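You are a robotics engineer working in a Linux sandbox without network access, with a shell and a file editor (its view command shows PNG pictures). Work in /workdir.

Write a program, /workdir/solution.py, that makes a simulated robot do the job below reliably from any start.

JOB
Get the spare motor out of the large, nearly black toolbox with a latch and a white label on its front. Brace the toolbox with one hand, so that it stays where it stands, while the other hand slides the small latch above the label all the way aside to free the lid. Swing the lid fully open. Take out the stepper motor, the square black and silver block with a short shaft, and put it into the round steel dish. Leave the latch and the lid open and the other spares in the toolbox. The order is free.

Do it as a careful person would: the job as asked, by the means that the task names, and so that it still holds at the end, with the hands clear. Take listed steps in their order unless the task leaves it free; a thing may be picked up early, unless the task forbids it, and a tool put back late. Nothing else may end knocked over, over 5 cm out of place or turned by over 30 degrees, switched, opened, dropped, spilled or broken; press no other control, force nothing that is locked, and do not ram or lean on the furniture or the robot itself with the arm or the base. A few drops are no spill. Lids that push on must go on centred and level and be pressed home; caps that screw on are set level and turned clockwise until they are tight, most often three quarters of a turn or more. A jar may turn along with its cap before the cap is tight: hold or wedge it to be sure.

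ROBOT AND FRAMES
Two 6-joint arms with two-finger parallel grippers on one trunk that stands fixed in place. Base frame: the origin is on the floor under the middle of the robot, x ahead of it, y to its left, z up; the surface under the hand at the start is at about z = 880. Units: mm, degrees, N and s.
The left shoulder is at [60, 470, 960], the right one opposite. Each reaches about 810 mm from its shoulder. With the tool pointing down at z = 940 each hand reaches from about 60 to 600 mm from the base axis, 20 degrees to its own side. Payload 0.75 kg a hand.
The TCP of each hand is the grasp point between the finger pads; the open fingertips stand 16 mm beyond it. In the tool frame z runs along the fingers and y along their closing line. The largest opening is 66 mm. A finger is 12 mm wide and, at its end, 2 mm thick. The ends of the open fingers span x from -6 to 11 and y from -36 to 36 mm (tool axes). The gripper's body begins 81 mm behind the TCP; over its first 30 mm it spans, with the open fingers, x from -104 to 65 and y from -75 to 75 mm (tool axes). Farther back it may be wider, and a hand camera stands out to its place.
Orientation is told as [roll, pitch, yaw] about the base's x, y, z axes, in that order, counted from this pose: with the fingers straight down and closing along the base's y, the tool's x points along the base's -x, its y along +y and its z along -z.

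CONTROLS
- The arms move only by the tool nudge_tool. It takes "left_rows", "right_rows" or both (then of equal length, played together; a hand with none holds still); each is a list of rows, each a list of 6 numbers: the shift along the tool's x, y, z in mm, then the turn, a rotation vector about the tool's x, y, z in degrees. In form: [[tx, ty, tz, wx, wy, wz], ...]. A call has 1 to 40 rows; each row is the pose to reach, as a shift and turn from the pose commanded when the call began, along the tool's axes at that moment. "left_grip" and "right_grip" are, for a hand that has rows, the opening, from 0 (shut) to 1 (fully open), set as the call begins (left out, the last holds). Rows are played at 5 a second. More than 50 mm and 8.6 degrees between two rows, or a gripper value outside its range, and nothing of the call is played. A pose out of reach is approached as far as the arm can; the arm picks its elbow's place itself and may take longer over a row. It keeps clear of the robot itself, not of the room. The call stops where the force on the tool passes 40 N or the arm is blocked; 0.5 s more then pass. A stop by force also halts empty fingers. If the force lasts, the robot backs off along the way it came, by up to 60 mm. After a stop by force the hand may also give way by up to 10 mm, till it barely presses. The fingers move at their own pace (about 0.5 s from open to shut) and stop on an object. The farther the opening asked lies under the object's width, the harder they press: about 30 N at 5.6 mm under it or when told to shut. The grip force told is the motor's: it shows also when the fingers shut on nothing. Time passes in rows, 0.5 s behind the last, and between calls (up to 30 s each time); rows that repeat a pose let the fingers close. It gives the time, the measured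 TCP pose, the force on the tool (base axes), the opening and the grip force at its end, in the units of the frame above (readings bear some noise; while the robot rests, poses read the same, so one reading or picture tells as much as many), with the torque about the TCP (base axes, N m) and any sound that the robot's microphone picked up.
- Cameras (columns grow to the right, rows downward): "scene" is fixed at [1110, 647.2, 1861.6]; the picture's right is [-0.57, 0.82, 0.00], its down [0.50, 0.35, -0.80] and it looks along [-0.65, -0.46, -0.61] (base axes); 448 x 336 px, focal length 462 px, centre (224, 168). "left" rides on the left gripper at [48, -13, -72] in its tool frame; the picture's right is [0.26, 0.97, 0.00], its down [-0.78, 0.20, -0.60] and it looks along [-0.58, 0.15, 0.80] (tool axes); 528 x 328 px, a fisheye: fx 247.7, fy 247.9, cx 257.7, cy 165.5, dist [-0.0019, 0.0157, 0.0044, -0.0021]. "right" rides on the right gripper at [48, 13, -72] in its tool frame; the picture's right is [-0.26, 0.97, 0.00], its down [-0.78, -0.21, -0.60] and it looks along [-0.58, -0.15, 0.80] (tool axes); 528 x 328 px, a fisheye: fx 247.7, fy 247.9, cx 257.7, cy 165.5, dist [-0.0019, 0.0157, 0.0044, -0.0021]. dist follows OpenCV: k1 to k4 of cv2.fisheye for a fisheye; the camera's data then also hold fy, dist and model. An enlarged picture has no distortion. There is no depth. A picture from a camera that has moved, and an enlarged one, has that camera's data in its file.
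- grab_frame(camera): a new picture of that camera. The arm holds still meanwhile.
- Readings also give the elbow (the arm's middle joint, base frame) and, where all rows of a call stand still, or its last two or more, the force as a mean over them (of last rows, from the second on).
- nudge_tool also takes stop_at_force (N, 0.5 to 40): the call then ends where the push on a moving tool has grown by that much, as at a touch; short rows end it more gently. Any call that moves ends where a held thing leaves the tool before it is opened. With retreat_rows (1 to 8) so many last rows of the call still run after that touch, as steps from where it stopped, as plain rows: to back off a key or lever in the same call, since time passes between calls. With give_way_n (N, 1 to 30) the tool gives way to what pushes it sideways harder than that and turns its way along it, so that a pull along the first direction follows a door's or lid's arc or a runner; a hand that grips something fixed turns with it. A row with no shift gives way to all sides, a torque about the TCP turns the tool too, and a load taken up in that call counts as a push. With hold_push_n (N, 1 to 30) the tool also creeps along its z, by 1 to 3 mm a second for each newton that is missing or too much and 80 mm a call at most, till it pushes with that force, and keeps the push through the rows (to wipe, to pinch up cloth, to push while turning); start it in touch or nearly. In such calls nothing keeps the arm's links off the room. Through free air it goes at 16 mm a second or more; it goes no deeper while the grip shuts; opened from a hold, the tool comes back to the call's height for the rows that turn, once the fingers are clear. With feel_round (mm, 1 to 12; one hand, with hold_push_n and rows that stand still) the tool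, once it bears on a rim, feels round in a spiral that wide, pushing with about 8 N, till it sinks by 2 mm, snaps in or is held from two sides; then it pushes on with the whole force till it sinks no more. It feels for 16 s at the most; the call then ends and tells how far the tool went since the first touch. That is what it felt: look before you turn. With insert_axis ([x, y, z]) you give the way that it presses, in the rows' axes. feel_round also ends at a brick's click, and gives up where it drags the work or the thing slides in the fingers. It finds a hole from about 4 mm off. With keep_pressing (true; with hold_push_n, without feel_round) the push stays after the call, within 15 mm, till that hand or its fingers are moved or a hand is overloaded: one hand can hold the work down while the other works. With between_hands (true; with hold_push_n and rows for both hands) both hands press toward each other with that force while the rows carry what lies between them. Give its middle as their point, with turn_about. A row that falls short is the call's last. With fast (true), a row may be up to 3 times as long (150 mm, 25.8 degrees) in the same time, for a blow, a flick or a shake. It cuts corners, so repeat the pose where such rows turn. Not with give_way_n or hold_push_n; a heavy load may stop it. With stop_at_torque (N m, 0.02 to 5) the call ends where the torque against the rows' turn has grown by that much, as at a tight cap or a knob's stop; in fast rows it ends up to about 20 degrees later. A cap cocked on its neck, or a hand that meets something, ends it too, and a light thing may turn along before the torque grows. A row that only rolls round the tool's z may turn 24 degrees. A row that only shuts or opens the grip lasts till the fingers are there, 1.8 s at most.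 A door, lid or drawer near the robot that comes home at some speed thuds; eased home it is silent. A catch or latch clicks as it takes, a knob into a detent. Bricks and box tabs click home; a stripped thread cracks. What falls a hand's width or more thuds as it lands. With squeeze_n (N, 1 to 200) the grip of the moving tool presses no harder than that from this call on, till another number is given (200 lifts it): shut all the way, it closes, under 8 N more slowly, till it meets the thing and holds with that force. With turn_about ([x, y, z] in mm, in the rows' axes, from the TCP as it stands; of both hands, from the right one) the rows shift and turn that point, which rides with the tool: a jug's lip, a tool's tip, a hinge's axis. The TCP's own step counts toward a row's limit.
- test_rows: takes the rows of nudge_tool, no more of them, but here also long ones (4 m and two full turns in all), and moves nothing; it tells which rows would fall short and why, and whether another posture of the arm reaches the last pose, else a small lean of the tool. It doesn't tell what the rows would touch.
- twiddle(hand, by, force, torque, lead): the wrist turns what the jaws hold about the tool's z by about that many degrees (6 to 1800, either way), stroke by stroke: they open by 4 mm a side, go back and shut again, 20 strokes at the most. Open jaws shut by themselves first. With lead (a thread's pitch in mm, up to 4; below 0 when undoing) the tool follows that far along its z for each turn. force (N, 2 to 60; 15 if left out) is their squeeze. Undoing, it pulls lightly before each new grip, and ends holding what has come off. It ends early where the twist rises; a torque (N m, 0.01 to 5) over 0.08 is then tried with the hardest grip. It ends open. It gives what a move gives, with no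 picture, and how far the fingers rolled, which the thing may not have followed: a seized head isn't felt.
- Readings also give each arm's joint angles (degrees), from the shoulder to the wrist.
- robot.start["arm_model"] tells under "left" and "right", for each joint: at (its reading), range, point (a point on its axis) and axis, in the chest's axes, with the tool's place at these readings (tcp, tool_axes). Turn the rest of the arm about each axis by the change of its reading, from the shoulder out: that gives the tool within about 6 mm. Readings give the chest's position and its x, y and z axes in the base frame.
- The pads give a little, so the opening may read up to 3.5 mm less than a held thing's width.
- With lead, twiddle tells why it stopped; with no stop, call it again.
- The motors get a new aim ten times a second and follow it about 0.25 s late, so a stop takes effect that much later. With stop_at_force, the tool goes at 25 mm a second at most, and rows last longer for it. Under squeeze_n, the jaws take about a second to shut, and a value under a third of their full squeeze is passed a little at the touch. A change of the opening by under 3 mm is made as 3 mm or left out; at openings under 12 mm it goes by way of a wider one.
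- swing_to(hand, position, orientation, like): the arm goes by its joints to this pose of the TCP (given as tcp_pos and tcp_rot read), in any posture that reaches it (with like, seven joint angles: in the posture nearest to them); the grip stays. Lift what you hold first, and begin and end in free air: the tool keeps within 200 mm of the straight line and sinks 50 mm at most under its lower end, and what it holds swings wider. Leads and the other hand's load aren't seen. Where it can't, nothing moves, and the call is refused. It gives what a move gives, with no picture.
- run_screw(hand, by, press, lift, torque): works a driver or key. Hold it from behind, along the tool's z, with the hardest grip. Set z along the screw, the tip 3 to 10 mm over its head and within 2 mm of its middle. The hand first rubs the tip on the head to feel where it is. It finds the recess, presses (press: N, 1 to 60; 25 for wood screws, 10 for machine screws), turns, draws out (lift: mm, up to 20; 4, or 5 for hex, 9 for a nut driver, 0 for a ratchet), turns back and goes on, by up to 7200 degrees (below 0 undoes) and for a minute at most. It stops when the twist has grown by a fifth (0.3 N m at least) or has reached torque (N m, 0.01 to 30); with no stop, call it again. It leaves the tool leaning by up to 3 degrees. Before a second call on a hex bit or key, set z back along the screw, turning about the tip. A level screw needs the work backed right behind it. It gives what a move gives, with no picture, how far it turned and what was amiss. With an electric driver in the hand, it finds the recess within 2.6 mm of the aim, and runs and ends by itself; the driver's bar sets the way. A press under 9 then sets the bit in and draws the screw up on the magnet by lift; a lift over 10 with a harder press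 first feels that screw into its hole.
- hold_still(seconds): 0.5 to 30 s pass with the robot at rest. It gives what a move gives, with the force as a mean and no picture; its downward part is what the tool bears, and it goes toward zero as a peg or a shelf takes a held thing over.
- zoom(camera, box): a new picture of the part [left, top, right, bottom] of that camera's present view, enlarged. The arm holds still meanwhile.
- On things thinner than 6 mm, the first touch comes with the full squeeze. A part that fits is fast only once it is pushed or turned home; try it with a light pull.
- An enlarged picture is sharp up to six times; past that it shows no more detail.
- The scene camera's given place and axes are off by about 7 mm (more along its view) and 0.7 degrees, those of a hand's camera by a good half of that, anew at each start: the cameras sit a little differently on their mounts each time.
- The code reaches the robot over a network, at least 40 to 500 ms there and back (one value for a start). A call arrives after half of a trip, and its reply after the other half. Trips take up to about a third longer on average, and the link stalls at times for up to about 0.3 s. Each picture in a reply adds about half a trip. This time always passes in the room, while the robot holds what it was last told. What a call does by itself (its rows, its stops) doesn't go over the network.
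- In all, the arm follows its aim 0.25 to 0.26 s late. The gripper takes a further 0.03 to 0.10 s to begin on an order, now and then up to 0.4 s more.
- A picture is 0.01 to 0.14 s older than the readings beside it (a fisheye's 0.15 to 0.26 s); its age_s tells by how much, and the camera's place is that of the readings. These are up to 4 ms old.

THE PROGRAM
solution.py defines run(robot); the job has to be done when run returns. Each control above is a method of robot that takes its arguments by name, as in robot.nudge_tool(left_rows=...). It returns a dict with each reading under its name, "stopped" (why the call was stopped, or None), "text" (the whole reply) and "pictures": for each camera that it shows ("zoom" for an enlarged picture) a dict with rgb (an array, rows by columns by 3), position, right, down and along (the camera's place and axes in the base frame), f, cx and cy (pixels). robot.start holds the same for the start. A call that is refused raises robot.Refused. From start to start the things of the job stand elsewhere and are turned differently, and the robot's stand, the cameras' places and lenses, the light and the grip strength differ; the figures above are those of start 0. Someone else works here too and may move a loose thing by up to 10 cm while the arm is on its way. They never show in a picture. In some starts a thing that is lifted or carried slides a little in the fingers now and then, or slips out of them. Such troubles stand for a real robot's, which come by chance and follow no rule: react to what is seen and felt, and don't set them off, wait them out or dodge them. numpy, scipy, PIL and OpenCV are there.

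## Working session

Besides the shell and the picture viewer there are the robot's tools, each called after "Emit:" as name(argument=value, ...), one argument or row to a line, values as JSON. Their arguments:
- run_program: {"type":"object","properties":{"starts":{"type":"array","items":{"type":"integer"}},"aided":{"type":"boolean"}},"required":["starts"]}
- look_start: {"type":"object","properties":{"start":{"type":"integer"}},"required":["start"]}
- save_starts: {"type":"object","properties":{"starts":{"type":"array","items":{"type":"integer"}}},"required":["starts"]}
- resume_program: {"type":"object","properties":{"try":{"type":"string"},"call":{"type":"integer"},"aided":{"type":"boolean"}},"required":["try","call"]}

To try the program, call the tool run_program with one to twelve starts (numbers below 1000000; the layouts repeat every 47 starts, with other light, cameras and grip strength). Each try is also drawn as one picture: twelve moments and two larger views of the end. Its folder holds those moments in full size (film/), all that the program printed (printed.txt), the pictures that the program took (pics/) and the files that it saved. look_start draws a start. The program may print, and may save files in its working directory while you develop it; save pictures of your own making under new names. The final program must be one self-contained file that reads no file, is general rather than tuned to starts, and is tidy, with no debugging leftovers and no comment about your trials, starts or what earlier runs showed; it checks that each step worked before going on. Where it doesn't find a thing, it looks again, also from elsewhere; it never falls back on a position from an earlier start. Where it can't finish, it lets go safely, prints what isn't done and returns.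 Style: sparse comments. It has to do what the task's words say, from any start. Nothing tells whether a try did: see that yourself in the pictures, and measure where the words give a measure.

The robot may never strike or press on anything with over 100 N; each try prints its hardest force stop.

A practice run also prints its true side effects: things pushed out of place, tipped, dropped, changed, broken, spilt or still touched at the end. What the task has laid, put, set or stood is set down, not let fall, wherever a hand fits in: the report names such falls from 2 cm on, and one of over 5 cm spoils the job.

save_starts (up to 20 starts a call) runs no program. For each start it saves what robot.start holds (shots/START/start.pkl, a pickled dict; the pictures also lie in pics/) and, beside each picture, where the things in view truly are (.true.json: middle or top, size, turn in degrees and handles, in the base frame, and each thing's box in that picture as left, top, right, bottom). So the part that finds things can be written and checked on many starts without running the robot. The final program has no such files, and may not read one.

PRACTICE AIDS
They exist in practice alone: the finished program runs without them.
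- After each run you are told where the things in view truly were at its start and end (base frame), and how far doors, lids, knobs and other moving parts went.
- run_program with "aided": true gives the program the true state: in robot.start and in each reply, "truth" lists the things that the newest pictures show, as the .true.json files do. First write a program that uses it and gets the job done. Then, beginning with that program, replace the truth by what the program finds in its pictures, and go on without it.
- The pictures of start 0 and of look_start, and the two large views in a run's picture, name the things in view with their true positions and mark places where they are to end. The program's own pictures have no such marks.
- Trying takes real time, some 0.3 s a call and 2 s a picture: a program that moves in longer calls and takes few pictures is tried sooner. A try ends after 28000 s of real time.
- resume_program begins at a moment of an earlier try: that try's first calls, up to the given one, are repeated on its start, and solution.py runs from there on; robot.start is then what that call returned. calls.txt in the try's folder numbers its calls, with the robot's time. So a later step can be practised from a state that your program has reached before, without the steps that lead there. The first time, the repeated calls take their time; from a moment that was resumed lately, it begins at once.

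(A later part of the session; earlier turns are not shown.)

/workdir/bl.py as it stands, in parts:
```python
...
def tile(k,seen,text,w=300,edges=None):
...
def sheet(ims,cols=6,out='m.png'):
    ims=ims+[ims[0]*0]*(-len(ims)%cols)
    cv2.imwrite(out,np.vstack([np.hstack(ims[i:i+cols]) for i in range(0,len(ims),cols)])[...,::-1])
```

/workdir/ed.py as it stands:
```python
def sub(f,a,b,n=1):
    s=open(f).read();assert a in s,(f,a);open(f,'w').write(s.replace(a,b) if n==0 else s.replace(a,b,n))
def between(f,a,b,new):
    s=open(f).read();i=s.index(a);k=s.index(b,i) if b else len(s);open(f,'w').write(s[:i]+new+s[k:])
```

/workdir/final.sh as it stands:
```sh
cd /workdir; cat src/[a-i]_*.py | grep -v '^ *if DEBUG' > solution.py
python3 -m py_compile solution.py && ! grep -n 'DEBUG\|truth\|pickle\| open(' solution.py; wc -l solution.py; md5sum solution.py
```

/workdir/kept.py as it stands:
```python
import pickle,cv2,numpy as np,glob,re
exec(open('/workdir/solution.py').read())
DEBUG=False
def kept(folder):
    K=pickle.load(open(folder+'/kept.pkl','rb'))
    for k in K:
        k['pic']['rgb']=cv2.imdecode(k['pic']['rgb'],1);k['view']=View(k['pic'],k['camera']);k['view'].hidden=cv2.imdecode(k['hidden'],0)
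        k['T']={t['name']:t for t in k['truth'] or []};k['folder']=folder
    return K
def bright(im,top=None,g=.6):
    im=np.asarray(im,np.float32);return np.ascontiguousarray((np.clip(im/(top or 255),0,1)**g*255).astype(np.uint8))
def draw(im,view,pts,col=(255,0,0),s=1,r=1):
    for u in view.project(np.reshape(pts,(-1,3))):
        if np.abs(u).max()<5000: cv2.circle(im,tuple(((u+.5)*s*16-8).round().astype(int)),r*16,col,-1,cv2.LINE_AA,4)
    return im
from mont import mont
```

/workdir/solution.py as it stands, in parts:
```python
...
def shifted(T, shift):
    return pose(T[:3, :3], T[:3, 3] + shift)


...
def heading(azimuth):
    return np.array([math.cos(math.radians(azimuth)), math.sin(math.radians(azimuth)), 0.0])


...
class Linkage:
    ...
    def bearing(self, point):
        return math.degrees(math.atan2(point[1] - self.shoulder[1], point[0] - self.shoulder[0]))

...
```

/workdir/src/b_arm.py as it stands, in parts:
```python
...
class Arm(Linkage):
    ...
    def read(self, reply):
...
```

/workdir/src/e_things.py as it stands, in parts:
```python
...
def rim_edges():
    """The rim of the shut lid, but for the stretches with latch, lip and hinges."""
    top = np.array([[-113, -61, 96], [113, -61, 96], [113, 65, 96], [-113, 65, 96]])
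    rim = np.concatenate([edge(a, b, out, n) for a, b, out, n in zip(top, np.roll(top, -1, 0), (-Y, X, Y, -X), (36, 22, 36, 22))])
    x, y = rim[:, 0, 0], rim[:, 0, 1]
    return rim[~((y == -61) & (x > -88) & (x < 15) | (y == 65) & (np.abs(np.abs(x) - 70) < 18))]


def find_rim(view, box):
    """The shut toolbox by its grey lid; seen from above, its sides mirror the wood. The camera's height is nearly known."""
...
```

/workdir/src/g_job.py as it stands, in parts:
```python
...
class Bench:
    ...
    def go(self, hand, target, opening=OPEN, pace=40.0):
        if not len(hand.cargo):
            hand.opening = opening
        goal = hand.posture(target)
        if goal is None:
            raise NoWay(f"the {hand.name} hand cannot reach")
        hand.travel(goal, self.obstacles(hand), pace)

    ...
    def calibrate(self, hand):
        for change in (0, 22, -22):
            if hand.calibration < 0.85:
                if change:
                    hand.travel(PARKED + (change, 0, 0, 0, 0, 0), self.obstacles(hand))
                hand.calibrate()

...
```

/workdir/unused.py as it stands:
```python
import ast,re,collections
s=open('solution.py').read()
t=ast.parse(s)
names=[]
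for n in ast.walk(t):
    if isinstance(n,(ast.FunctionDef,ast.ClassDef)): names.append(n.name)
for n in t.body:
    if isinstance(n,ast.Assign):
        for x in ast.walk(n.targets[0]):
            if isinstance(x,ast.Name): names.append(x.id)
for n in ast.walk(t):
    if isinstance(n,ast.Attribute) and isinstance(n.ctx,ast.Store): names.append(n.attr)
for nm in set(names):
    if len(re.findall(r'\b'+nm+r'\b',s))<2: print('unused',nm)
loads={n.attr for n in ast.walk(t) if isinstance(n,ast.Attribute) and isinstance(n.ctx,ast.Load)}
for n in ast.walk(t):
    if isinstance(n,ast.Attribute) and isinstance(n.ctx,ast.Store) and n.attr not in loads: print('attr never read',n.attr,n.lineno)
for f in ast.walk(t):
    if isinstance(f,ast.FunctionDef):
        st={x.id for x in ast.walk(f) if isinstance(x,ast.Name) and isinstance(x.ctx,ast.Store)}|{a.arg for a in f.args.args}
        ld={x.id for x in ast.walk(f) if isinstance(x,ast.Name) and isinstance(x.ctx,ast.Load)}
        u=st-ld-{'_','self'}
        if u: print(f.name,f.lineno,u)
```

Emit:
run_program(
  starts=[624,629,506,508,475,189,401,512,498,613],
  aided=true,
)

```text
start 624: the program ran to its end; ended at 105 s after 86 calls; force stops 1, the hardest at 40 N; side effects: none; picture: runs/061_start624/film.png
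truly, at the start (base frame, mm): spares case middle [445.0, -142.0, 924.0], turned -65.0 degrees; spares case latch middle [380.0, -171.0, 965.0], slid to 0.0 (shut 0.0, open 26.0); spares case lid middle [447.0, -140.0, 977.0], turned to -0.0 degrees (shut 0.0, open 96.0); steel parts dish middle [336.0, 173.0, 901.0], turned -147.0 degrees; glass wash jar middle [540.0, 520.0, 925.0], turned -90.0 degrees; frame corner screw middle [520.0, 229.0, 902.0], turned to 0.0 degrees (shut 0.0, open 1440.0); wire brush middle [540.0, 740.0, 900.0], turned -87.0 degrees; frame corner middle [551.0, 207.0, 889.0], turned -90.0 degrees
truly, at the end (base frame, mm): spares case middle [446.0, -139.0, 924.0], turned -64.0 degrees; spares case latch middle [394.0, -193.0, 965.0], slid to 26.0 (shut 0.0, open 26.0); spares case lid middle [448.0, -138.0, 977.0], turned to -0.0 degrees (shut 0.0, open 96.0); steel parts dish middle [336.0, 173.0, 901.0], turned -147.0 degrees; glass wash jar middle [540.0, 520.0, 925.0], turned -90.0 degrees; wire brush middle [540.0, 740.0, 900.0], turned -87.0 degrees; frame corner middle [551.0, 207.0, 889.0], turned -90.0 degrees
truly, parts that move: spares case latch slides from 0 (shut) to 26 (open) mm: 0 at the start, 0 to 26 on the way, 26 at the end; spares case lid turns from 0 (shut) to 96 (open) degrees: -0 at the start, -0 to -0 on the way, -0 at the end; frame corner screw turns from 0 (shut) to 1440 (open) degrees: 0 at the start, 0 to 0 on the way, 0 at the end; printer door turns from 0 (shut) to 100 (open) degrees: 57.1 at the start, 57.1 to 57.1 on the way, 57.1 at the end
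Not done: the lid is not fully open; the motor is not in the dish

start 629: the program ran to its end; ended at 85 s after 66 calls; force stops 0; side effects: none; picture: runs/061_start629/film.png
truly, at the start (base frame, mm): spares case middle [569.0, -105.0, 924.0], turned -58.0 degrees; spares case lid middle [571.0, -104.0, 977.0], turned to -0.0 degrees (shut 0.0, open 96.0); steel parts dish middle [482.0, 250.0, 901.0], turned 28.0 degrees; glass wash jar middle [540.0, 470.0, 925.0], turned -90.0 degrees; wire brush middle [540.0, 690.0, 900.0], turned -87.0 degrees; empty spool middle [655.0, 535.0, 903.0], turned -82.0 degrees
truly, at the end (base frame, mm): spares case middle [569.0, -105.0, 924.0], turned -58.0 degrees; spares case latch middle [522.0, -164.0, 965.0], slid to 26.0 (shut 0.0, open 26.0); spares case lid middle [571.0, -103.0, 977.0], turned to -0.0 degrees (shut 0.0, open 96.0); steel parts dish middle [482.0, 250.0, 901.0], turned 28.0 degrees; glass wash jar middle [540.0, 470.0, 925.0], turned -90.0 degrees; wire brush middle [540.0, 690.0, 900.0], turned -87.0 degrees; empty spool middle [655.0, 535.0, 903.0], turned -82.0 degrees
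truly, parts that move: spares case lid turns from 0 (shut) to 96 (open) degrees: -0 at the start, -0 to -0 on the way, -0 at the end; spares case latch slides from 0 (shut) to 26 (open) mm: 0 at the start, 0 to 26 on the way, 26 at the end; frame corner screw turns from 0 (shut) to 1440 (open) degrees: -0 at the start, -0 to -0 on the way, -0 at the end; printer door turns from 0 (shut) to 100 (open) degrees: 57.1 at the start, 57.1 to 57.1 on the way, 57.1 at the end; printer menu dial turns from 0 (shut) to 240 (open) degrees: 0 at the start, 0 to 0 on the way, 0 at the end; left belt tension knob turns from 0 (shut) to 180 (open) degrees: 180 at the start, 180 to 180 on the way, 180 at the end
Not done: the lid is not fully open; the motor is not in the dish

start 506: the program ran to its end; ended at 114 s after 75 calls; force stops 0; side effects: none; picture: runs/061_start506/film.png
truly, at the start (base frame, mm): spares case middle [388.0, -154.0, 924.0], turned -81.0 degrees; spares case latch middle [318.0, -165.0, 965.0], slid to 0.0 (shut 0.0, open 26.0); spares case lid middle [390.0, -153.0, 977.0], turned to -0.0 degrees (shut 0.0, open 96.0); steel parts dish middle [357.0, 197.0, 901.0], turned -106.0 degrees; glass wash jar middle [540.0, 520.0, 925.0], turned -90.0 degrees; wire brush middle [540.0, 740.0, 900.0], turned -87.0 degrees
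truly, at the end (base frame, mm): spares case middle [390.0, -153.0, 924.0], turned -80.0 degrees; spares case latch middle [325.0, -191.0, 965.0], slid to 26.0 (shut 0.0, open 26.0); spares case lid middle [392.0, -153.0, 977.0], turned to -0.0 degrees (shut 0.0, open 96.0); steel parts dish middle [357.0, 197.0, 901.0], turned -106.0 degrees; glass wash jar middle [540.0, 520.0, 925.0], turned -90.0 degrees; wire brush middle [540.0, 740.0, 900.0], turned -87.0 degrees
truly, parts that move: spares case latch slides from 0 (shut) to 26 (open) mm: 0 at the start, 0 to 26 on the way, 26 at the end; spares case lid turns from 0 (shut) to 96 (open) degrees: -0 at the start, -0 to -0 on the way, -0 at the end; frame corner screw turns from 0 (shut) to 1440 (open) degrees: 0 at the start, 0 to 0 on the way, 0 at the end
Not done: the lid is not fully open; the motor is not in the dish

start 508: the program ran to its end; ended at 323 s after 267 calls; force stops 5, the hardest at 40 N; side effects: none; picture: runs/061_start508/film.png
truly, at the start (base frame, mm): spares case middle [561.0, 20.0, 924.0], turned 30.0 degrees; spares case latch middle [597.0, -41.0, 965.0], slid to 0.0 (shut 0.0, open 26.0); spares case lid middle [560.0, 22.0, 977.0], turned to -0.0 degrees (shut 0.0, open 96.0); steel parts dish middle [298.0, 104.0, 901.0], turned -8.0 degrees; glass wash jar middle [540.0, 470.0, 925.0], turned -90.0 degrees; frame corner middle [506.0, 300.0, 889.0], turned -90.0 degrees; wire brush middle [540.0, 690.0, 900.0], turned -87.0 degrees; empty spool middle [655.0, 535.0, 903.0], turned -82.0 degrees
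truly, at the end (base frame, mm): spares case middle [563.0, 29.0, 924.0], turned 37.0 degrees; spares case latch middle [625.0, -13.0, 965.0], slid to 23.1 (shut 0.0, open 26.0); spares case lid middle [562.0, 31.0, 977.0], turned to -0.0 degrees (shut 0.0, open 96.0); steel parts dish middle [298.0, 104.0, 901.0], turned -8.0 degrees; glass wash jar middle [540.0, 470.0, 925.0], turned -90.0 degrees; frame corner middle [506.0, 300.0, 889.0], turned -90.0 degrees; wire brush middle [540.0, 690.0, 900.0], turned -87.0 degrees; empty spool middle [655.0, 535.0, 903.0], turned -82.0 degrees
truly, parts that move: spares case latch slides from 0 (shut) to 26 (open) mm: 0 at the start, 0 to 23.1 on the way, 23.1 at the end; spares case lid turns from 0 (shut) to 96 (open) degrees: -0 at the start, -0 to -0 on the way, -0 at the end; frame corner screw turns from 0 (shut) to 1440 (open) degrees: 0 at the start, 0 to 0 on the way, 0 at the end; printer menu dial turns from 0 (shut) to 240 (open) degrees: 0 at the start, 0 to 0 on the way, 0 at the end; printer door turns from 0 (shut) to 100 (open) degrees: 57.1 at the start, 57.1 to 57.1 on the way, 57.1 at the end; filament dryer dial turns from 0 (shut) to 180 (open) degrees: 0 at the start, 0 to 0 on the way, 0 at the end; filament dryer lid turns from 0 (shut) to 105 (open) degrees: -0 at the start, -0 to -0 on the way, -0 at the end
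Setback: the latch is not all the way aside|Setback: the lid is not where it was|Not done: the latch is not aside; the lid is not fully open; the motor is not in the dish

start 475: the program ran to its end; ended at 83 s after 63 calls; force stops 0; side effects: none; picture: runs/061_start475/film.png
truly, at the start (base frame, mm): spares case middle [541.0, -82.0, 924.0], turned -99.0 degrees; spares case latch middle [471.0, -71.0, 965.0], slid to 0.0 (shut 0.0, open 26.0); spares case lid middle [544.0, -82.0, 977.0], turned to -0.0 degrees (shut 0.0, open 96.0); steel parts dish middle [418.0, 209.0, 901.0], turned -64.0 degrees; glass wash jar middle [590.0, 470.0, 925.0], turned -90.0 degrees; wire brush middle [590.0, 690.0, 900.0], turned -87.0 degrees
truly, at the end (base frame, mm): spares case middle [543.0, -84.0, 924.0], turned -98.0 degrees; spares case latch middle [469.0, -100.0, 965.0], slid to 26.0 (shut 0.0, open 26.0); spares case lid middle [545.0, -84.0, 977.0], turned to -0.0 degrees (shut 0.0, open 96.0); steel parts dish middle [418.0, 209.0, 901.0], turned -64.0 degrees; glass wash jar middle [590.0, 470.0, 925.0], turned -90.0 degrees; wire brush middle [590.0, 690.0, 900.0], turned -87.0 degrees
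truly, parts that move: spares case latch slides from 0 (shut) to 26 (open) mm: 0 at the start, 0 to 26 on the way, 26 at the end; spares case lid turns from 0 (shut) to 96 (open) degrees: -0 at the start, -0 to -0 on the way, -0 at the end; left belt tension knob turns from 0 (shut) to 180 (open) degrees: 180 at the start, 180 to 180 on the way, 180 at the end; frame corner screw turns from 0 (shut) to 1440 (open) degrees: 0 at the start, 0 to 0 on the way, 0 at the end; side camera turns from -40 (shut) to 40 (open) degrees: -0 at the start, -0 to -0 on the way, -0 at the end; printer door turns from 0 (shut) to 100 (open) degrees: 57.1 at the start, 57.1 to 57.1 on the way, 57.1 at the end
Not done: the lid is not fully open; the motor is not in the dish

start 189: the program ran to its end; ended at 355 s after 291 calls; force stops 10, the hardest at 40 N; side effects: none; picture: runs/061_start189/film.png
truly, at the start (base frame, mm): spares case middle [512.0, -112.0, 924.0], turned 0.0 degrees; spares case latch middle [512.0, -183.0, 965.0], slid to 0.0 (shut 0.0, open 26.0); spares case lid middle [512.0, -110.0, 977.0], turned to -0.0 degrees (shut 0.0, open 96.0); steel parts dish middle [473.0, 213.0, 901.0], turned -2.0 degrees; glass wash jar middle [540.0, 470.0, 925.0], turned -90.0 degrees; wire brush middle [540.0, 690.0, 900.0], turned -87.0 degrees; frame corner middle [607.0, 300.0, 889.0], turned -90.0 degrees; empty spool middle [655.0, 535.0, 903.0], turned -82.0 degrees
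truly, at the end (base frame, mm): spares case middle [520.0, -86.0, 924.0], turned 15.0 degrees; spares case latch middle [559.0, -148.0, 965.0], slid to 21.6 (shut 0.0, open 26.0); spares case lid middle [519.0, -83.0, 977.0], turned to -0.0 degrees (shut 0.0, open 96.0); steel parts dish middle [473.0, 213.0, 901.0], turned -2.0 degrees; glass wash jar middle [540.0, 470.0, 925.0], turned -90.0 degrees; wire brush middle [540.0, 690.0, 900.0], turned -87.0 degrees; frame corner middle [607.0, 300.0, 889.0], turned -90.0 degrees; empty spool middle [655.0, 535.0, 903.0], turned -82.0 degrees
truly, parts that move: spares case latch slides from 0 (shut) to 26 (open) mm: 0 at the start, 0 to 21.6 on the way, 21.6 at the end; spares case lid turns from 0 (shut) to 96 (open) degrees: -0 at the start, -0 to -0 on the way, -0 at the end; frame corner screw turns from 0 (shut) to 1440 (open) degrees: 0 at the start, 0 to 0 on the way, 0 at the end; printer door turns from 0 (shut) to 100 (open) degrees: 57.1 at the start, 57.1 to 57.1 on the way, 57.1 at the end; printer menu dial turns from 0 (shut) to 240 (open) degrees: 0 at the start, 0 to 0 on the way, 0 at the end; printer start key slides from 0 (shut) to 2 (open) mm: -0 at the start, -0 to -0 on the way, -0 at the end; side camera turns from -40 (shut) to 40 (open) degrees: -0 at the start, -0 to -0 on the way, -0 at the end
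Setback: the toolbox did not stay where it stood|Setback: the latch is not all the way aside|Not done: the latch is not aside; the lid is not fully open; the motor is not in the dish

start 401: the program ran to its end; ended at 107 s after 71 calls; force stops 1, the hardest at 40 N; side effects: none; picture: runs/061_start401/film.png
truly, at the start (base frame, mm): spares case middle [441.0, -85.0, 924.0], turned 10.0 degrees; spares case latch middle [453.0, -155.0, 965.0], slid to 0.0 (shut 0.0, open 26.0); spares case lid middle [440.0, -82.0, 977.0], turned to -0.0 degrees (shut 0.0, open 96.0); steel parts dish middle [340.0, 123.0, 901.0], turned -9.0 degrees; glass wash jar middle [540.0, 570.0, 925.0], turned -90.0 degrees; frame corner middle [551.0, 247.0, 889.0], turned -90.0 degrees
truly, at the end (base frame, mm): spares case middle [438.0, -83.0, 924.0], turned 10.0 degrees; spares case latch middle [476.0, -148.0, 965.0], slid to 26.0 (shut 0.0, open 26.0); spares case lid middle [438.0, -80.0, 977.0], turned to -0.0 degrees (shut 0.0, open 96.0); steel parts dish middle [340.0, 123.0, 901.0], turned -9.0 degrees; glass wash jar middle [540.0, 570.0, 925.0], turned -90.0 degrees; frame corner middle [551.0, 247.0, 889.0], turned -90.0 degrees; wire brush middle [540.0, 790.0, 900.0], turned -87.0 degrees
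truly, parts that move: spares case latch slides from 0 (shut) to 26 (open) mm: 0 at the start, 0 to 26 on the way, 26 at the end; spares case lid turns from 0 (shut) to 96 (open) degrees: -0 at the start, -0 to -0 on the way, -0 at the end; frame corner screw turns from 0 (shut) to 1440 (open) degrees: -0 at the start, -0 to -0 on the way, -0 at the end; printer door turns from 0 (shut) to 100 (open) degrees: 57.1 at the start, 57.1 to 57.1 on the way, 57.1 at the end; printer menu dial turns from 0 (shut) to 240 (open) degrees: 0 at the start, 0 to 0 on the way, 0 at the end; side camera turns from -40 (shut) to 40 (open) degrees: -0 at the start, -0 to -0 on the way, -0 at the end
Not done: the lid is not fully open; the motor is not in the dish

start 512: the program ran to its end; ended at 129 s after 100 calls; force stops 1, the hardest at 40 N; side effects: none; picture: runs/061_start512/film.png
truly, at the start (base frame, mm): spares case middle [419.0, -28.0, 924.0], turned -154.0 degrees; spares case latch middle [388.0, 36.0, 965.0], slid to 0.0 (shut 0.0, open 26.0); spares case lid middle [420.0, -30.0, 977.0], turned to -0.0 degrees (shut 0.0, open 96.0); steel parts dish middle [490.0, 182.0, 901.0], turned 89.0 degrees; glass wash jar middle [640.0, 420.0, 925.0], turned -90.0 degrees; wire brush middle [640.0, 640.0, 900.0], turned -87.0 degrees
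truly, at the end (base frame, mm): spares case middle [414.0, -32.0, 924.0], turned -151.0 degrees; spares case latch middle [356.0, 17.0, 965.0], slid to 26.0 (shut 0.0, open 26.0); spares case lid middle [415.0, -34.0, 977.0], turned to -0.0 degrees (shut 0.0, open 96.0); steel parts dish middle [490.0, 182.0, 901.0], turned 89.0 degrees; glass wash jar middle [640.0, 420.0, 925.0], turned -90.0 degrees; wire brush middle [640.0, 640.0, 900.0], turned -87.0 degrees
truly, parts that move: spares case latch slides from 0 (shut) to 26 (open) mm: 0 at the start, 0 to 26 on the way, 26 at the end; spares case lid turns from 0 (shut) to 96 (open) degrees: -0 at the start, -0 to -0 on the way, -0 at the end; frame corner screw turns from 0 (shut) to 1440 (open) degrees: -0 at the start, -0 to -0 on the way, -0 at the end
Not done: the lid is not fully open; the motor is not in the dish

start 498: the program ran to its end; ended at 93 s after 71 calls; force stops 0; side effects: none; picture: runs/061_start498/film.png
truly, at the start (base frame, mm): spares case middle [409.0, -148.0, 924.0], turned -71.0 degrees; spares case latch middle [341.0, -171.0, 965.0], slid to 0.0 (shut 0.0, open 26.0); spares case lid middle [411.0, -148.0, 977.0], turned to -0.0 degrees (shut 0.0, open 96.0); steel parts dish middle [305.0, 270.0, 901.0], turned 53.0 degrees; frame corner middle [479.0, 400.0, 889.0], turned -90.0 degrees; glass wash jar middle [540.0, 570.0, 925.0], turned -90.0 degrees
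truly, at the end (base frame, mm): spares case middle [409.0, -148.0, 924.0], turned -71.0 degrees; spares case latch middle [350.0, -196.0, 965.0], slid to 26.0 (shut 0.0, open 26.0); spares case lid middle [411.0, -147.0, 977.0], turned to -0.0 degrees (shut 0.0, open 96.0); steel parts dish middle [305.0, 270.0, 901.0], turned 53.0 degrees; frame corner middle [479.0, 400.0, 889.0], turned -90.0 degrees; glass wash jar middle [540.0, 570.0, 925.0], turned -90.0 degrees
truly, parts that move: spares case latch slides from 0 (shut) to 26 (open) mm: 0 at the start, 0 to 26 on the way, 26 at the end; spares case lid turns from 0 (shut) to 96 (open) degrees: -0 at the start, -0 to -0 on the way, -0 at the end; frame corner screw turns from 0 (shut) to 1440 (open) degrees: 0 at the start, 0 to 0 on the way, 0 at the end; printer door turns from 0 (shut) to 100 (open) degrees: 57.1 at the start, 57.1 to 57.1 on the way, 57.1 at the end
Not done: the lid is not fully open; the motor is not in the dish

start 613: the program ran to its end; ended at 101 s after 82 calls; force stops 1, the hardest at 40 N; side effects: none; picture: runs/061_start613/film.png
truly, at the start (base frame, mm): spares case middle [439.0, -57.0, 924.0], turned 19.0 degrees; spares case latch middle [462.0, -124.0, 965.0], slid to 0.0 (shut 0.0, open 26.0); spares case lid middle [438.0, -55.0, 977.0], turned to -0.0 degrees (shut 0.0, open 96.0); steel parts dish middle [288.0, 200.0, 901.0], turned -92.0 degrees; frame corner middle [440.0, 300.0, 889.0], turned -90.0 degrees; glass wash jar middle [540.0, 470.0, 925.0], turned -90.0 degrees; wire brush middle [540.0, 690.0, 900.0], turned -87.0 degrees; empty spool middle [655.0, 535.0, 903.0], turned -82.0 degrees
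truly, at the end (base frame, mm): spares case middle [440.0, -57.0, 924.0], turned 19.0 degrees; spares case latch middle [488.0, -115.0, 965.0], slid to 26.0 (shut 0.0, open 26.0); spares case lid middle [439.0, -55.0, 977.0], turned to -0.0 degrees (shut 0.0, open 96.0); steel parts dish middle [288.0, 200.0, 901.0], turned -92.0 degrees; frame corner middle [440.0, 300.0, 889.0], turned -90.0 degrees; glass wash jar middle [540.0, 470.0, 925.0], turned -90.0 degrees; wire brush middle [540.0, 690.0, 900.0], turned -87.0 degrees; empty spool middle [655.0, 535.0, 903.0], turned -82.0 degrees
truly, parts that move: spares case latch slides from 0 (shut) to 26 (open) mm: 0 at the start, 0 to 26 on the way, 26 at the end; spares case lid turns from 0 (shut) to 96 (open) degrees: -0 at the start, -0 to -0 on the way, -0 at the end; frame corner screw turns from 0 (shut) to 1440 (open) degrees: -0 at the start, -0 to -0 on the way, -0 at the end; printer door turns from 0 (shut) to 100 (open) degrees: 57.1 at the start, 57.1 to 57.1 on the way, 57.1 at the end; printer menu dial turns from 0 (shut) to 240 (open) degrees: 0 at the start, 0 to 0 on the way, 0 at the end; left belt tension knob turns from 0 (shut) to 180 (open) degrees: 180 at the start, 180 to 180 on the way, 180 at the end; side camera turns from -40 (shut) to 40 (open) degrees: -0 at the start, -0 to -0 on the way, -0 at the end
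Not done: the lid is not fully open; the motor is not in the dish
```

```bash
cd /workdir && python3 lt.py 061 && grep -h "  rim\|calib" runs/061_*/out.txt | tr '\n' ';' ; echo; grep -v "^   latch\|settle\|touch" runs/061_start508/out.txt | cut -c1-130 | tail -50
```

```text
# 061_start189 latch right (64, 31, 0) brace [-61.  32. -90.] [-72 -30 105]
    STOP-left STOP-left STOP-left bear(24 45 [ 0.7 7. 15.9] [-0.8 1. -1.4]) [0.25 T -1 1 0 L0.0] {n17 S11 F16 r22 b24} [1.0 T 5 6 5 L0.4] <the toolbox did not stay where it st> STOP-left bear(28 42 [-11.1 26.9 16.8] [-0.6 0.6 -1.4]) [0.75 T 3 7 5 L0.4] {n24 S20 F21 r27 b33} [20.25 T 6 11 8 L20.0] STOP-left STOP-left STOP-left bear(23 44 [ 5.9 -1.4 19.6] [-1. 1.3 -1.1]) {n16 S9 F10 r29 b29} [20.75 T 6 15 10 L20.4] STOP-left bear(22 44 [ 15.8 -18.2 24.5] [-0.4 0.3 -1.2]) {n11 S6 F11 r26 b21} [21.0 T 6 18 11 L20.6] STOP-left bear(21 44 [ 12.9 -10.1 20.7] [-0.6 0.3 -1.5]) {n12 S8 F12 r24 b26} [21.0 T 5 20 12 L20.9] {n16 S10 F17 r24 b24} [21.75 T 7 23 14 L21.3] STOP-left bear(20 45 [ 9.1 -4.3 20.7] [-0.6 0.9 -1. ]) {n11 S7 F12 r21 b22} [22.0 T 8 26 15 L21.6] <the latch is not all the way aside>
# 061_start401 latch right (78, 31, 0) brace [-67.  36. -90.] [  0 -30 105]
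    STOP-left bear(26 57 [ 18.1 -23. 26.3] [-1.8 1.3 -0.8]) [0.5 T -1 0 0 L0.0] {n24 S19 F6 r22 b30} [26.5 T -2 2 0 L26.0]
# 061_start475 latch left (71, 25, 0) brace [168.  45.  90.] [ 50 -30 105]
    bear(28 81 [10.3 3.4 27. ] [-0.4 -0.6 -0.8]) [0.25 T -1 1 0 L0.0] {n19 S11 F3 r33 b30} [25.75 T 2 2 1 L26.0]
# 061_start498 latch right (78, 37, 0) brace [ -5.  36. -90.] [-72 -36 105]
    bear(28 72 [-0.8 -1.9 25.3] [-0.2 1.1 -1.2]) [0.0 T 0 0 0 L0.0] {n21 S18 F10 r15 b28} [26.25 T 0 0 0 L26.0]
# 061_start506 latch right (78, 37, 0) brace [ -1.  36. -90.] [-72 -36 105]
    bear(28 71 [ 5.2 -9.1 28.5] [ 0.3 1.4 -0.5]) [0.0 T 0 0 0 L0.0] {n18 S15 F10 r16 b28} [25.75 T -1 2 1 L26.0]
# 061_start508 latch right (43, 25, 0) brace [-69.  36. -90.] [ 50 -22 105]
    bear(28 49 [15.5 -9.8 32.1] [-0.7 0.7 -1.8]) [-0.25 T -0 -1 0 L0.0] STOP-left bear(27 50 [14. -5.8 23.9] [-0.9 1. -2. ]) {n61 S56 F15 r35 b32} [21.5 T 4 1 3 L22.1] {n8 S0 F1 r34 b23} [21.5 T 4 1 3 L22.1] STOP-right bear(26 50 [ 2.3 5.4 18.9] [-0.8 0.7 -1.4]) {n3 S0 F0 r38 b22} [21.5 T 3 2 3 L22.1] STOP-left STOP-left bear(23 53 [18. -9.6 21.8] [-0.7 0.7 -1.5]) {n23 S17 F7 r40 b22} [22.0 T 9 3 6 L22.9] STOP-right bear(22 54 [ 20.2 -12.4 21.6] [-2.8 1.4 -1.4]) {n9 S0 F1 r35 b23} [23.25 T 6 5 6 L22.9] {n17 S8 F6 r37 b22} [22.5 T 7 6 7 L23.1] <the latch is not all the way aside> <the lid is not where it was>
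# 061_start512 latch left (71, 31, 0) brace [210.  66.   0.] [ 50 -30 105]
    bear(28 83 [-6.9 -4.5 17.3] [-0.3 -0.5 -0.2]) [0.0 T -1 0 0 L0.0] STOP-left bear(28 83 [ 6.4 12.5 23.4] [ 0.1 -0.4 -0.4]) {n10 S9 F12 r15 b39} [2.0 T 3 1 1 L1.7] {n24 S20 F16 r19 b36} [26.0 T 6 1 3 L26.0]
# 061_start613 latch right (78, 37, 0) brace [-69.  36.  90.] [ 50 -30 105]
    bear(28 57 [ 1.7 4.5 25.9] [-0.9 0.8 -1. ]) [0.25 T -0 -1 0 L0.0] {n30 S23 F14 r25 b38} [26.5 T 1 -0 0 L26.0] STOP-left
# 061_start624 latch right (71, 37, 0) brace [-13.  36. -90.] [-72 -36 105]
    bear(28 73 [ 3.3 -5.8 23.3] [-0.3 1. -1.8]) [0.0 T 0 0 0 L-0.0] STOP-left bear(28 72 [ 6.5 -9.1 20.4] [-0.5 1.2 -1.1]) {n6 S5 F10 r17 b25} [5.0 T -1 -0 0 L4.9] {n16 S15 F12 r15 b25} [26.25 T -2 2 1 L26.0]
# 061_start629 latch right (64, 37, 0) brace [ -9.  28. -90.] [-72 -36 105]
    bear(28 62 [-5.8 5.6 19.8] [-0.2 1.5 -1.9]) [0.0 T -1 -1 0 L-0.0] {n21 S16 F8 r16 b25} [26.25 T 0 0 0 L26.0]
calib right [-1.6  2.6 -1.2] [1.   0.13];calib right [-1.9  2.8 -1.4] [1. 1.];calib left [ 2.3  1.2 -0.8] [1. 1.];  rim 0.94;  rim 0.93;calib right [-1.5  4.9 -7.4] [1.   0.08];calib right [-3.2  3.3 -3.5] [1. 1.];calib left [ 3.9 -4.5 -3.2] [1. 1.];  rim 0.91;calib right [-4.5  0.8  5.1] [1. 1.];calib left [ 4.6 -4.5 -3.1] [1. 1.];  rim 0.88;calib right [-3.1 -0.8  3.3] [1.   0.92];calib left [ 8.9 -3.2  0.2] [0.76 1.  ];calib left [-0.2 -0.1 -0.1] [0.92 0.92];  rim 0.76;calib right [-2.6 -2.9  2.7] [0.95 0.42];calib right [ 1.3  1.3 -6.4] [1.   0.05];calib right [-2.6 -2.9  2.7] [1. 1.];calib left [-3.3  2.3  1.4] [0.84 1.  ];calib left [ 0.1 -0.1  0.1] [1. 1.];  rim 0.86;calib right [ 4.  -5.2 -9.4] [1. 1.];calib left [3.3 1.7 0.7] [0.95 1.  ];  rim 0.89;  rim 0.57;  rim 0.45;  rim 0.6;  rim 0.6;  rim 0.43;calib right [-2.9  0.8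  0.2] [1. 1.];calib left [0.5 1.  7.2] [1. 1.];  rim 0.58;  rim 0.7;calib right [3.  4.4 0. ] [1. 1.];calib left [ 4.1  2.7 -2. ] [0.97 1.  ];  rim 0.67;  rim 0.59;  rim 0.73;calib right [-1.7 -4.9  3. ] [1.   0.16];calib right [-1.7 -4.8  2.8] [1.   0.74];calib right [-0.   0.   0.1] [1. 1.];calib left [-1.4 -0.5 -1.6] [1. 1.];  rim 0.91;calib right [-4.7  1.6  2. ] [1. 1.];calib left [ 2.2  1.9 -1.2] [1. 1.];  rim 0.74;
  offset 21.5 T 4 1 3 L22.1
== latched
  latch start [ 15.1 -73.9  85.2] -0.0 0.39
  anchor right [ 0.7 -1.5 -0.1] [-0.1  0.   0. ] 11 1
  offset 21.5 T 4 1 3 L22.1
== latched
  latch start [ 14.1 -73.2  84.9] 0.1 0.39
REPLY right stopped in row 1 (right hand): the force on the tool passed its limit at 40 N (the readings are from after the stop); 
   bear 26 50 [ 2.3  5.4 18.9] [-0.8  0.7 -1.4] T 4 1 3 L22.1
  anchor right [-0.5 -0.9 -0.7] [ 0.   0.1 -0.3] 12 1
  offset 21.5 T 3 2 3 L22.1
== latched
  latch start [ 13.1 -73.5  85.3] -0.2 0.39
REPLY left stopped in row 2 (left hand): the force on the tool passed its limit at 40 N (the readings are from after the stop); th
REPLY left stopped in row 2 (left hand): the force on the tool passed its limit at 40 N (the readings are from after the stop); th
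   bear 23 53 [18.  -9.6 21.8] [-0.7  0.7 -1.5] T 9 3 6 L22.9
  anchor right [-10.2  -6.4   0.4] [-0.1 -0.  -2.8] 24 3
  offset 22.0 T 9 3 6 L22.9
== latched
  latch start [ 14.2 -73.6  84.9] -0.3 0.39
REPLY right stopped in row 1 (right hand): the force on the tool passed its limit at 40 N (the readings are from after the stop); 
   bear 22 54 [ 20.2 -12.4  21.6] [-2.8  1.4 -1.4] T 6 5 6 L22.9
  anchor right [ 2.1 -3.2 -0.3] [-0.2  0.  -0.1] 23 3
  offset 23.25 T 6 5 6 L22.9
== latched
  latch start [ 14.9 -72.   85.7] 0.7 0.4
  anchor right [-2.3 -2.7 -1.2] [ 0.  0. -1.] 27 4
  offset 22.5 T 7 6 7 L23.1
== latched
Setback: the latch is not all the way aside
== survey
  sight right [0.83] [111] ([582.0, 36.0, 912.0], 35)
  sight left [0.95] [128] ([583.0, 50.0, 878.0], 37)
  label 0.6 2 lid 0
  dish right 0.81 [323. 127. 893.]
  dish left 0.62 [314. 122. 865.]
  outline 0.86
  anchor left [-2.1  8.  -5.9] [-1.8  1.6  1.4] 10 3
  front 0.5
SURVEY box [565.  34.] 36 dish [318. 125.] lid 0
== latch
latch right (36, 18, 0) brace [-73.  36.  90.] [ 50 -22 105]
  anchor right [5.2 4.7 8.5] [ 2.5 -1.3  1.6] 11 3
  rim 0.57
  rim 0.45
  rim 0.6
  rim 0.6
  rim 0.43
Setback: the lid is not where it was
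Not done: the latch is not aside; the lid is not fully open; the motor is not in the dish
```

```bash
cd /workdir && cat > t90.py <<'EOF'
exec(open('bl.py').read())
ims=[]
for st in ('508','512','613'):
    K=[k for k in kept('runs/061_start'+st) if k['stage']=='latch']
    for k in K:
        v=k['view']
        if k['hand']!='left' and st!='512' or k['hand']!='right' and st=='512': continue
        q,seen=find_rim(v,k['box'])
        ims.append(tile(k,seen,'%s %.2f'%(st,q),w=380,edges=rim_edges()))
print(len(ims));sheet(ims,4)
EOF
python3 t90.py
```

```text
11
```

View /workdir/m.png

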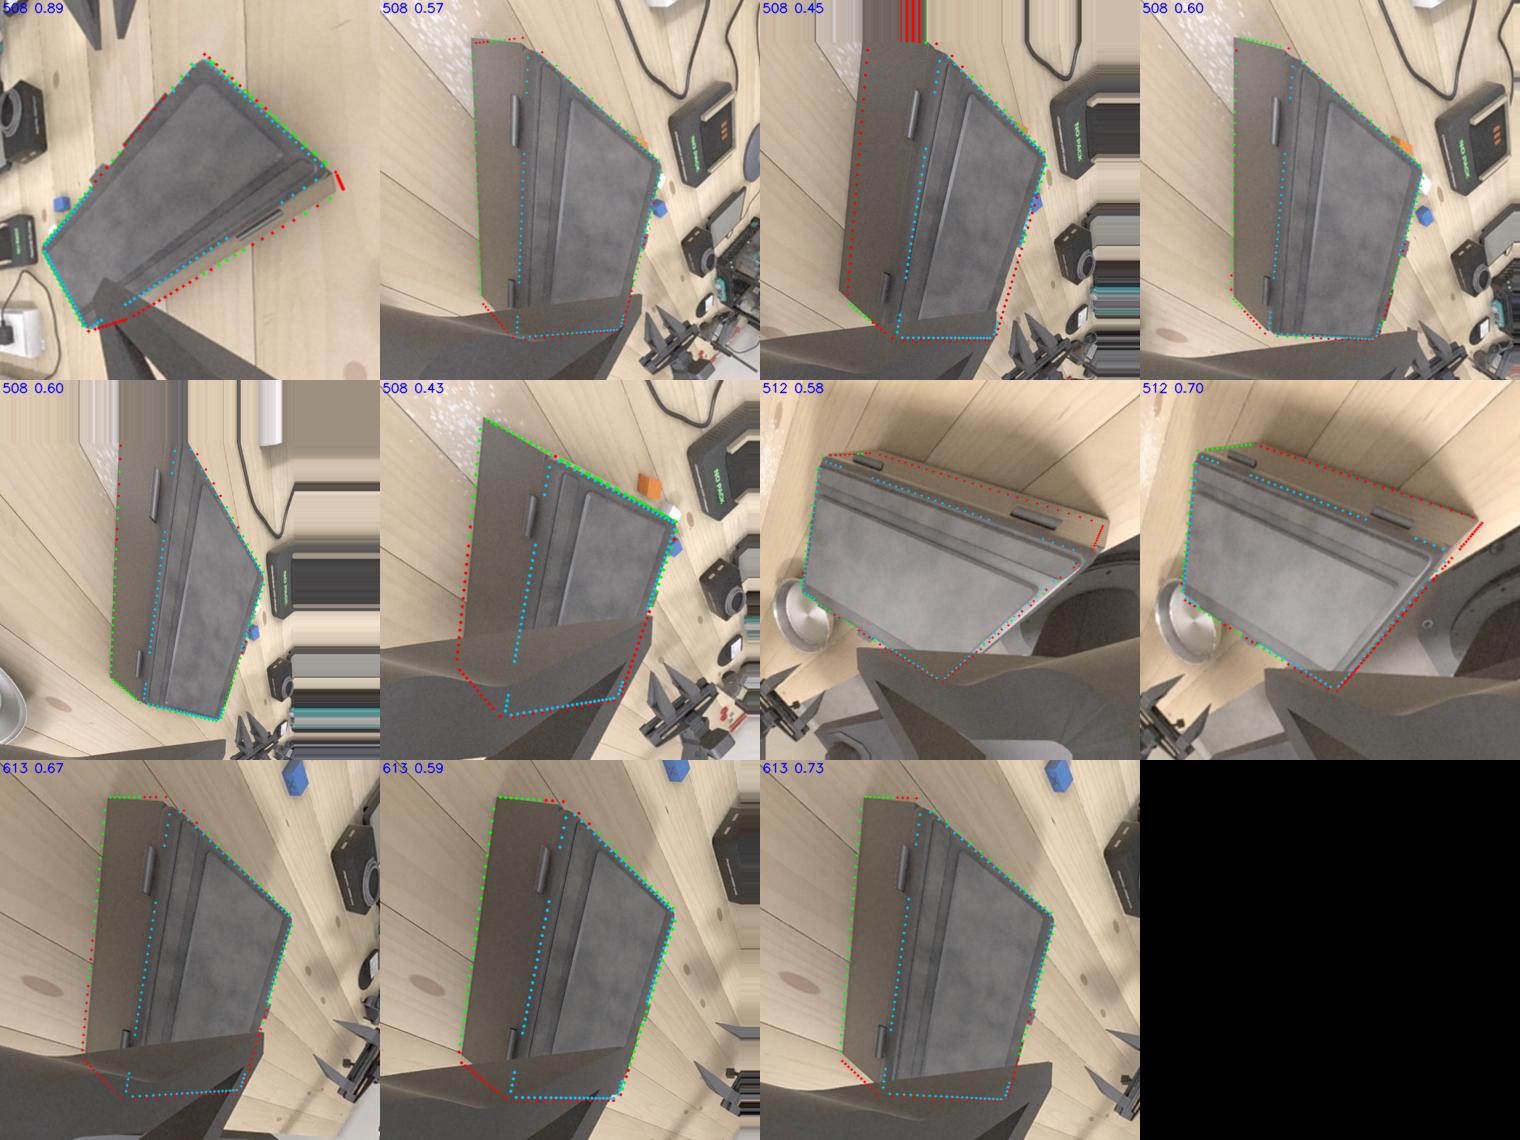

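```bash
cd /workdir && cat > e24.py <<'EOF'
exec(open('ed.py').read())
f='src/g_job.py'
between(f,'        """A poor fit is tried again from nearby."""',"    def calibrate(self, hand):",
'''        """A poor fit is tried again from nearby, asking a little less each time."""
        start, back = hand.tool, -heading(hand.bearing(self.box[:3, 3]))
        aside = np.cross(Z, back)
        shifts = 50 * back + 20 * Z, 70 * Z + 20 * back, *(80 * k * aside + 30 * (back + Z) for k in (1, -1))
        for least, shift in zip(np.linspace(good, 0.53, 4), shifts):
            with contextlib.suppress(Lost):
                return fix(hand, least)
            with contextlib.suppress(NoWay):
                self.go(hand, shifted(start, shift))
        return fix(hand)

''')
EOF
python3 e24.py; rm -rf src_bak14; cp -r src src_bak14; sh final.sh; python3 unused.py; cp solution.py final_v3.py
```

```text
2179 solution.py
c6e52734cb4963926ee6f2a631cab2cb  solution.py
unused run
```

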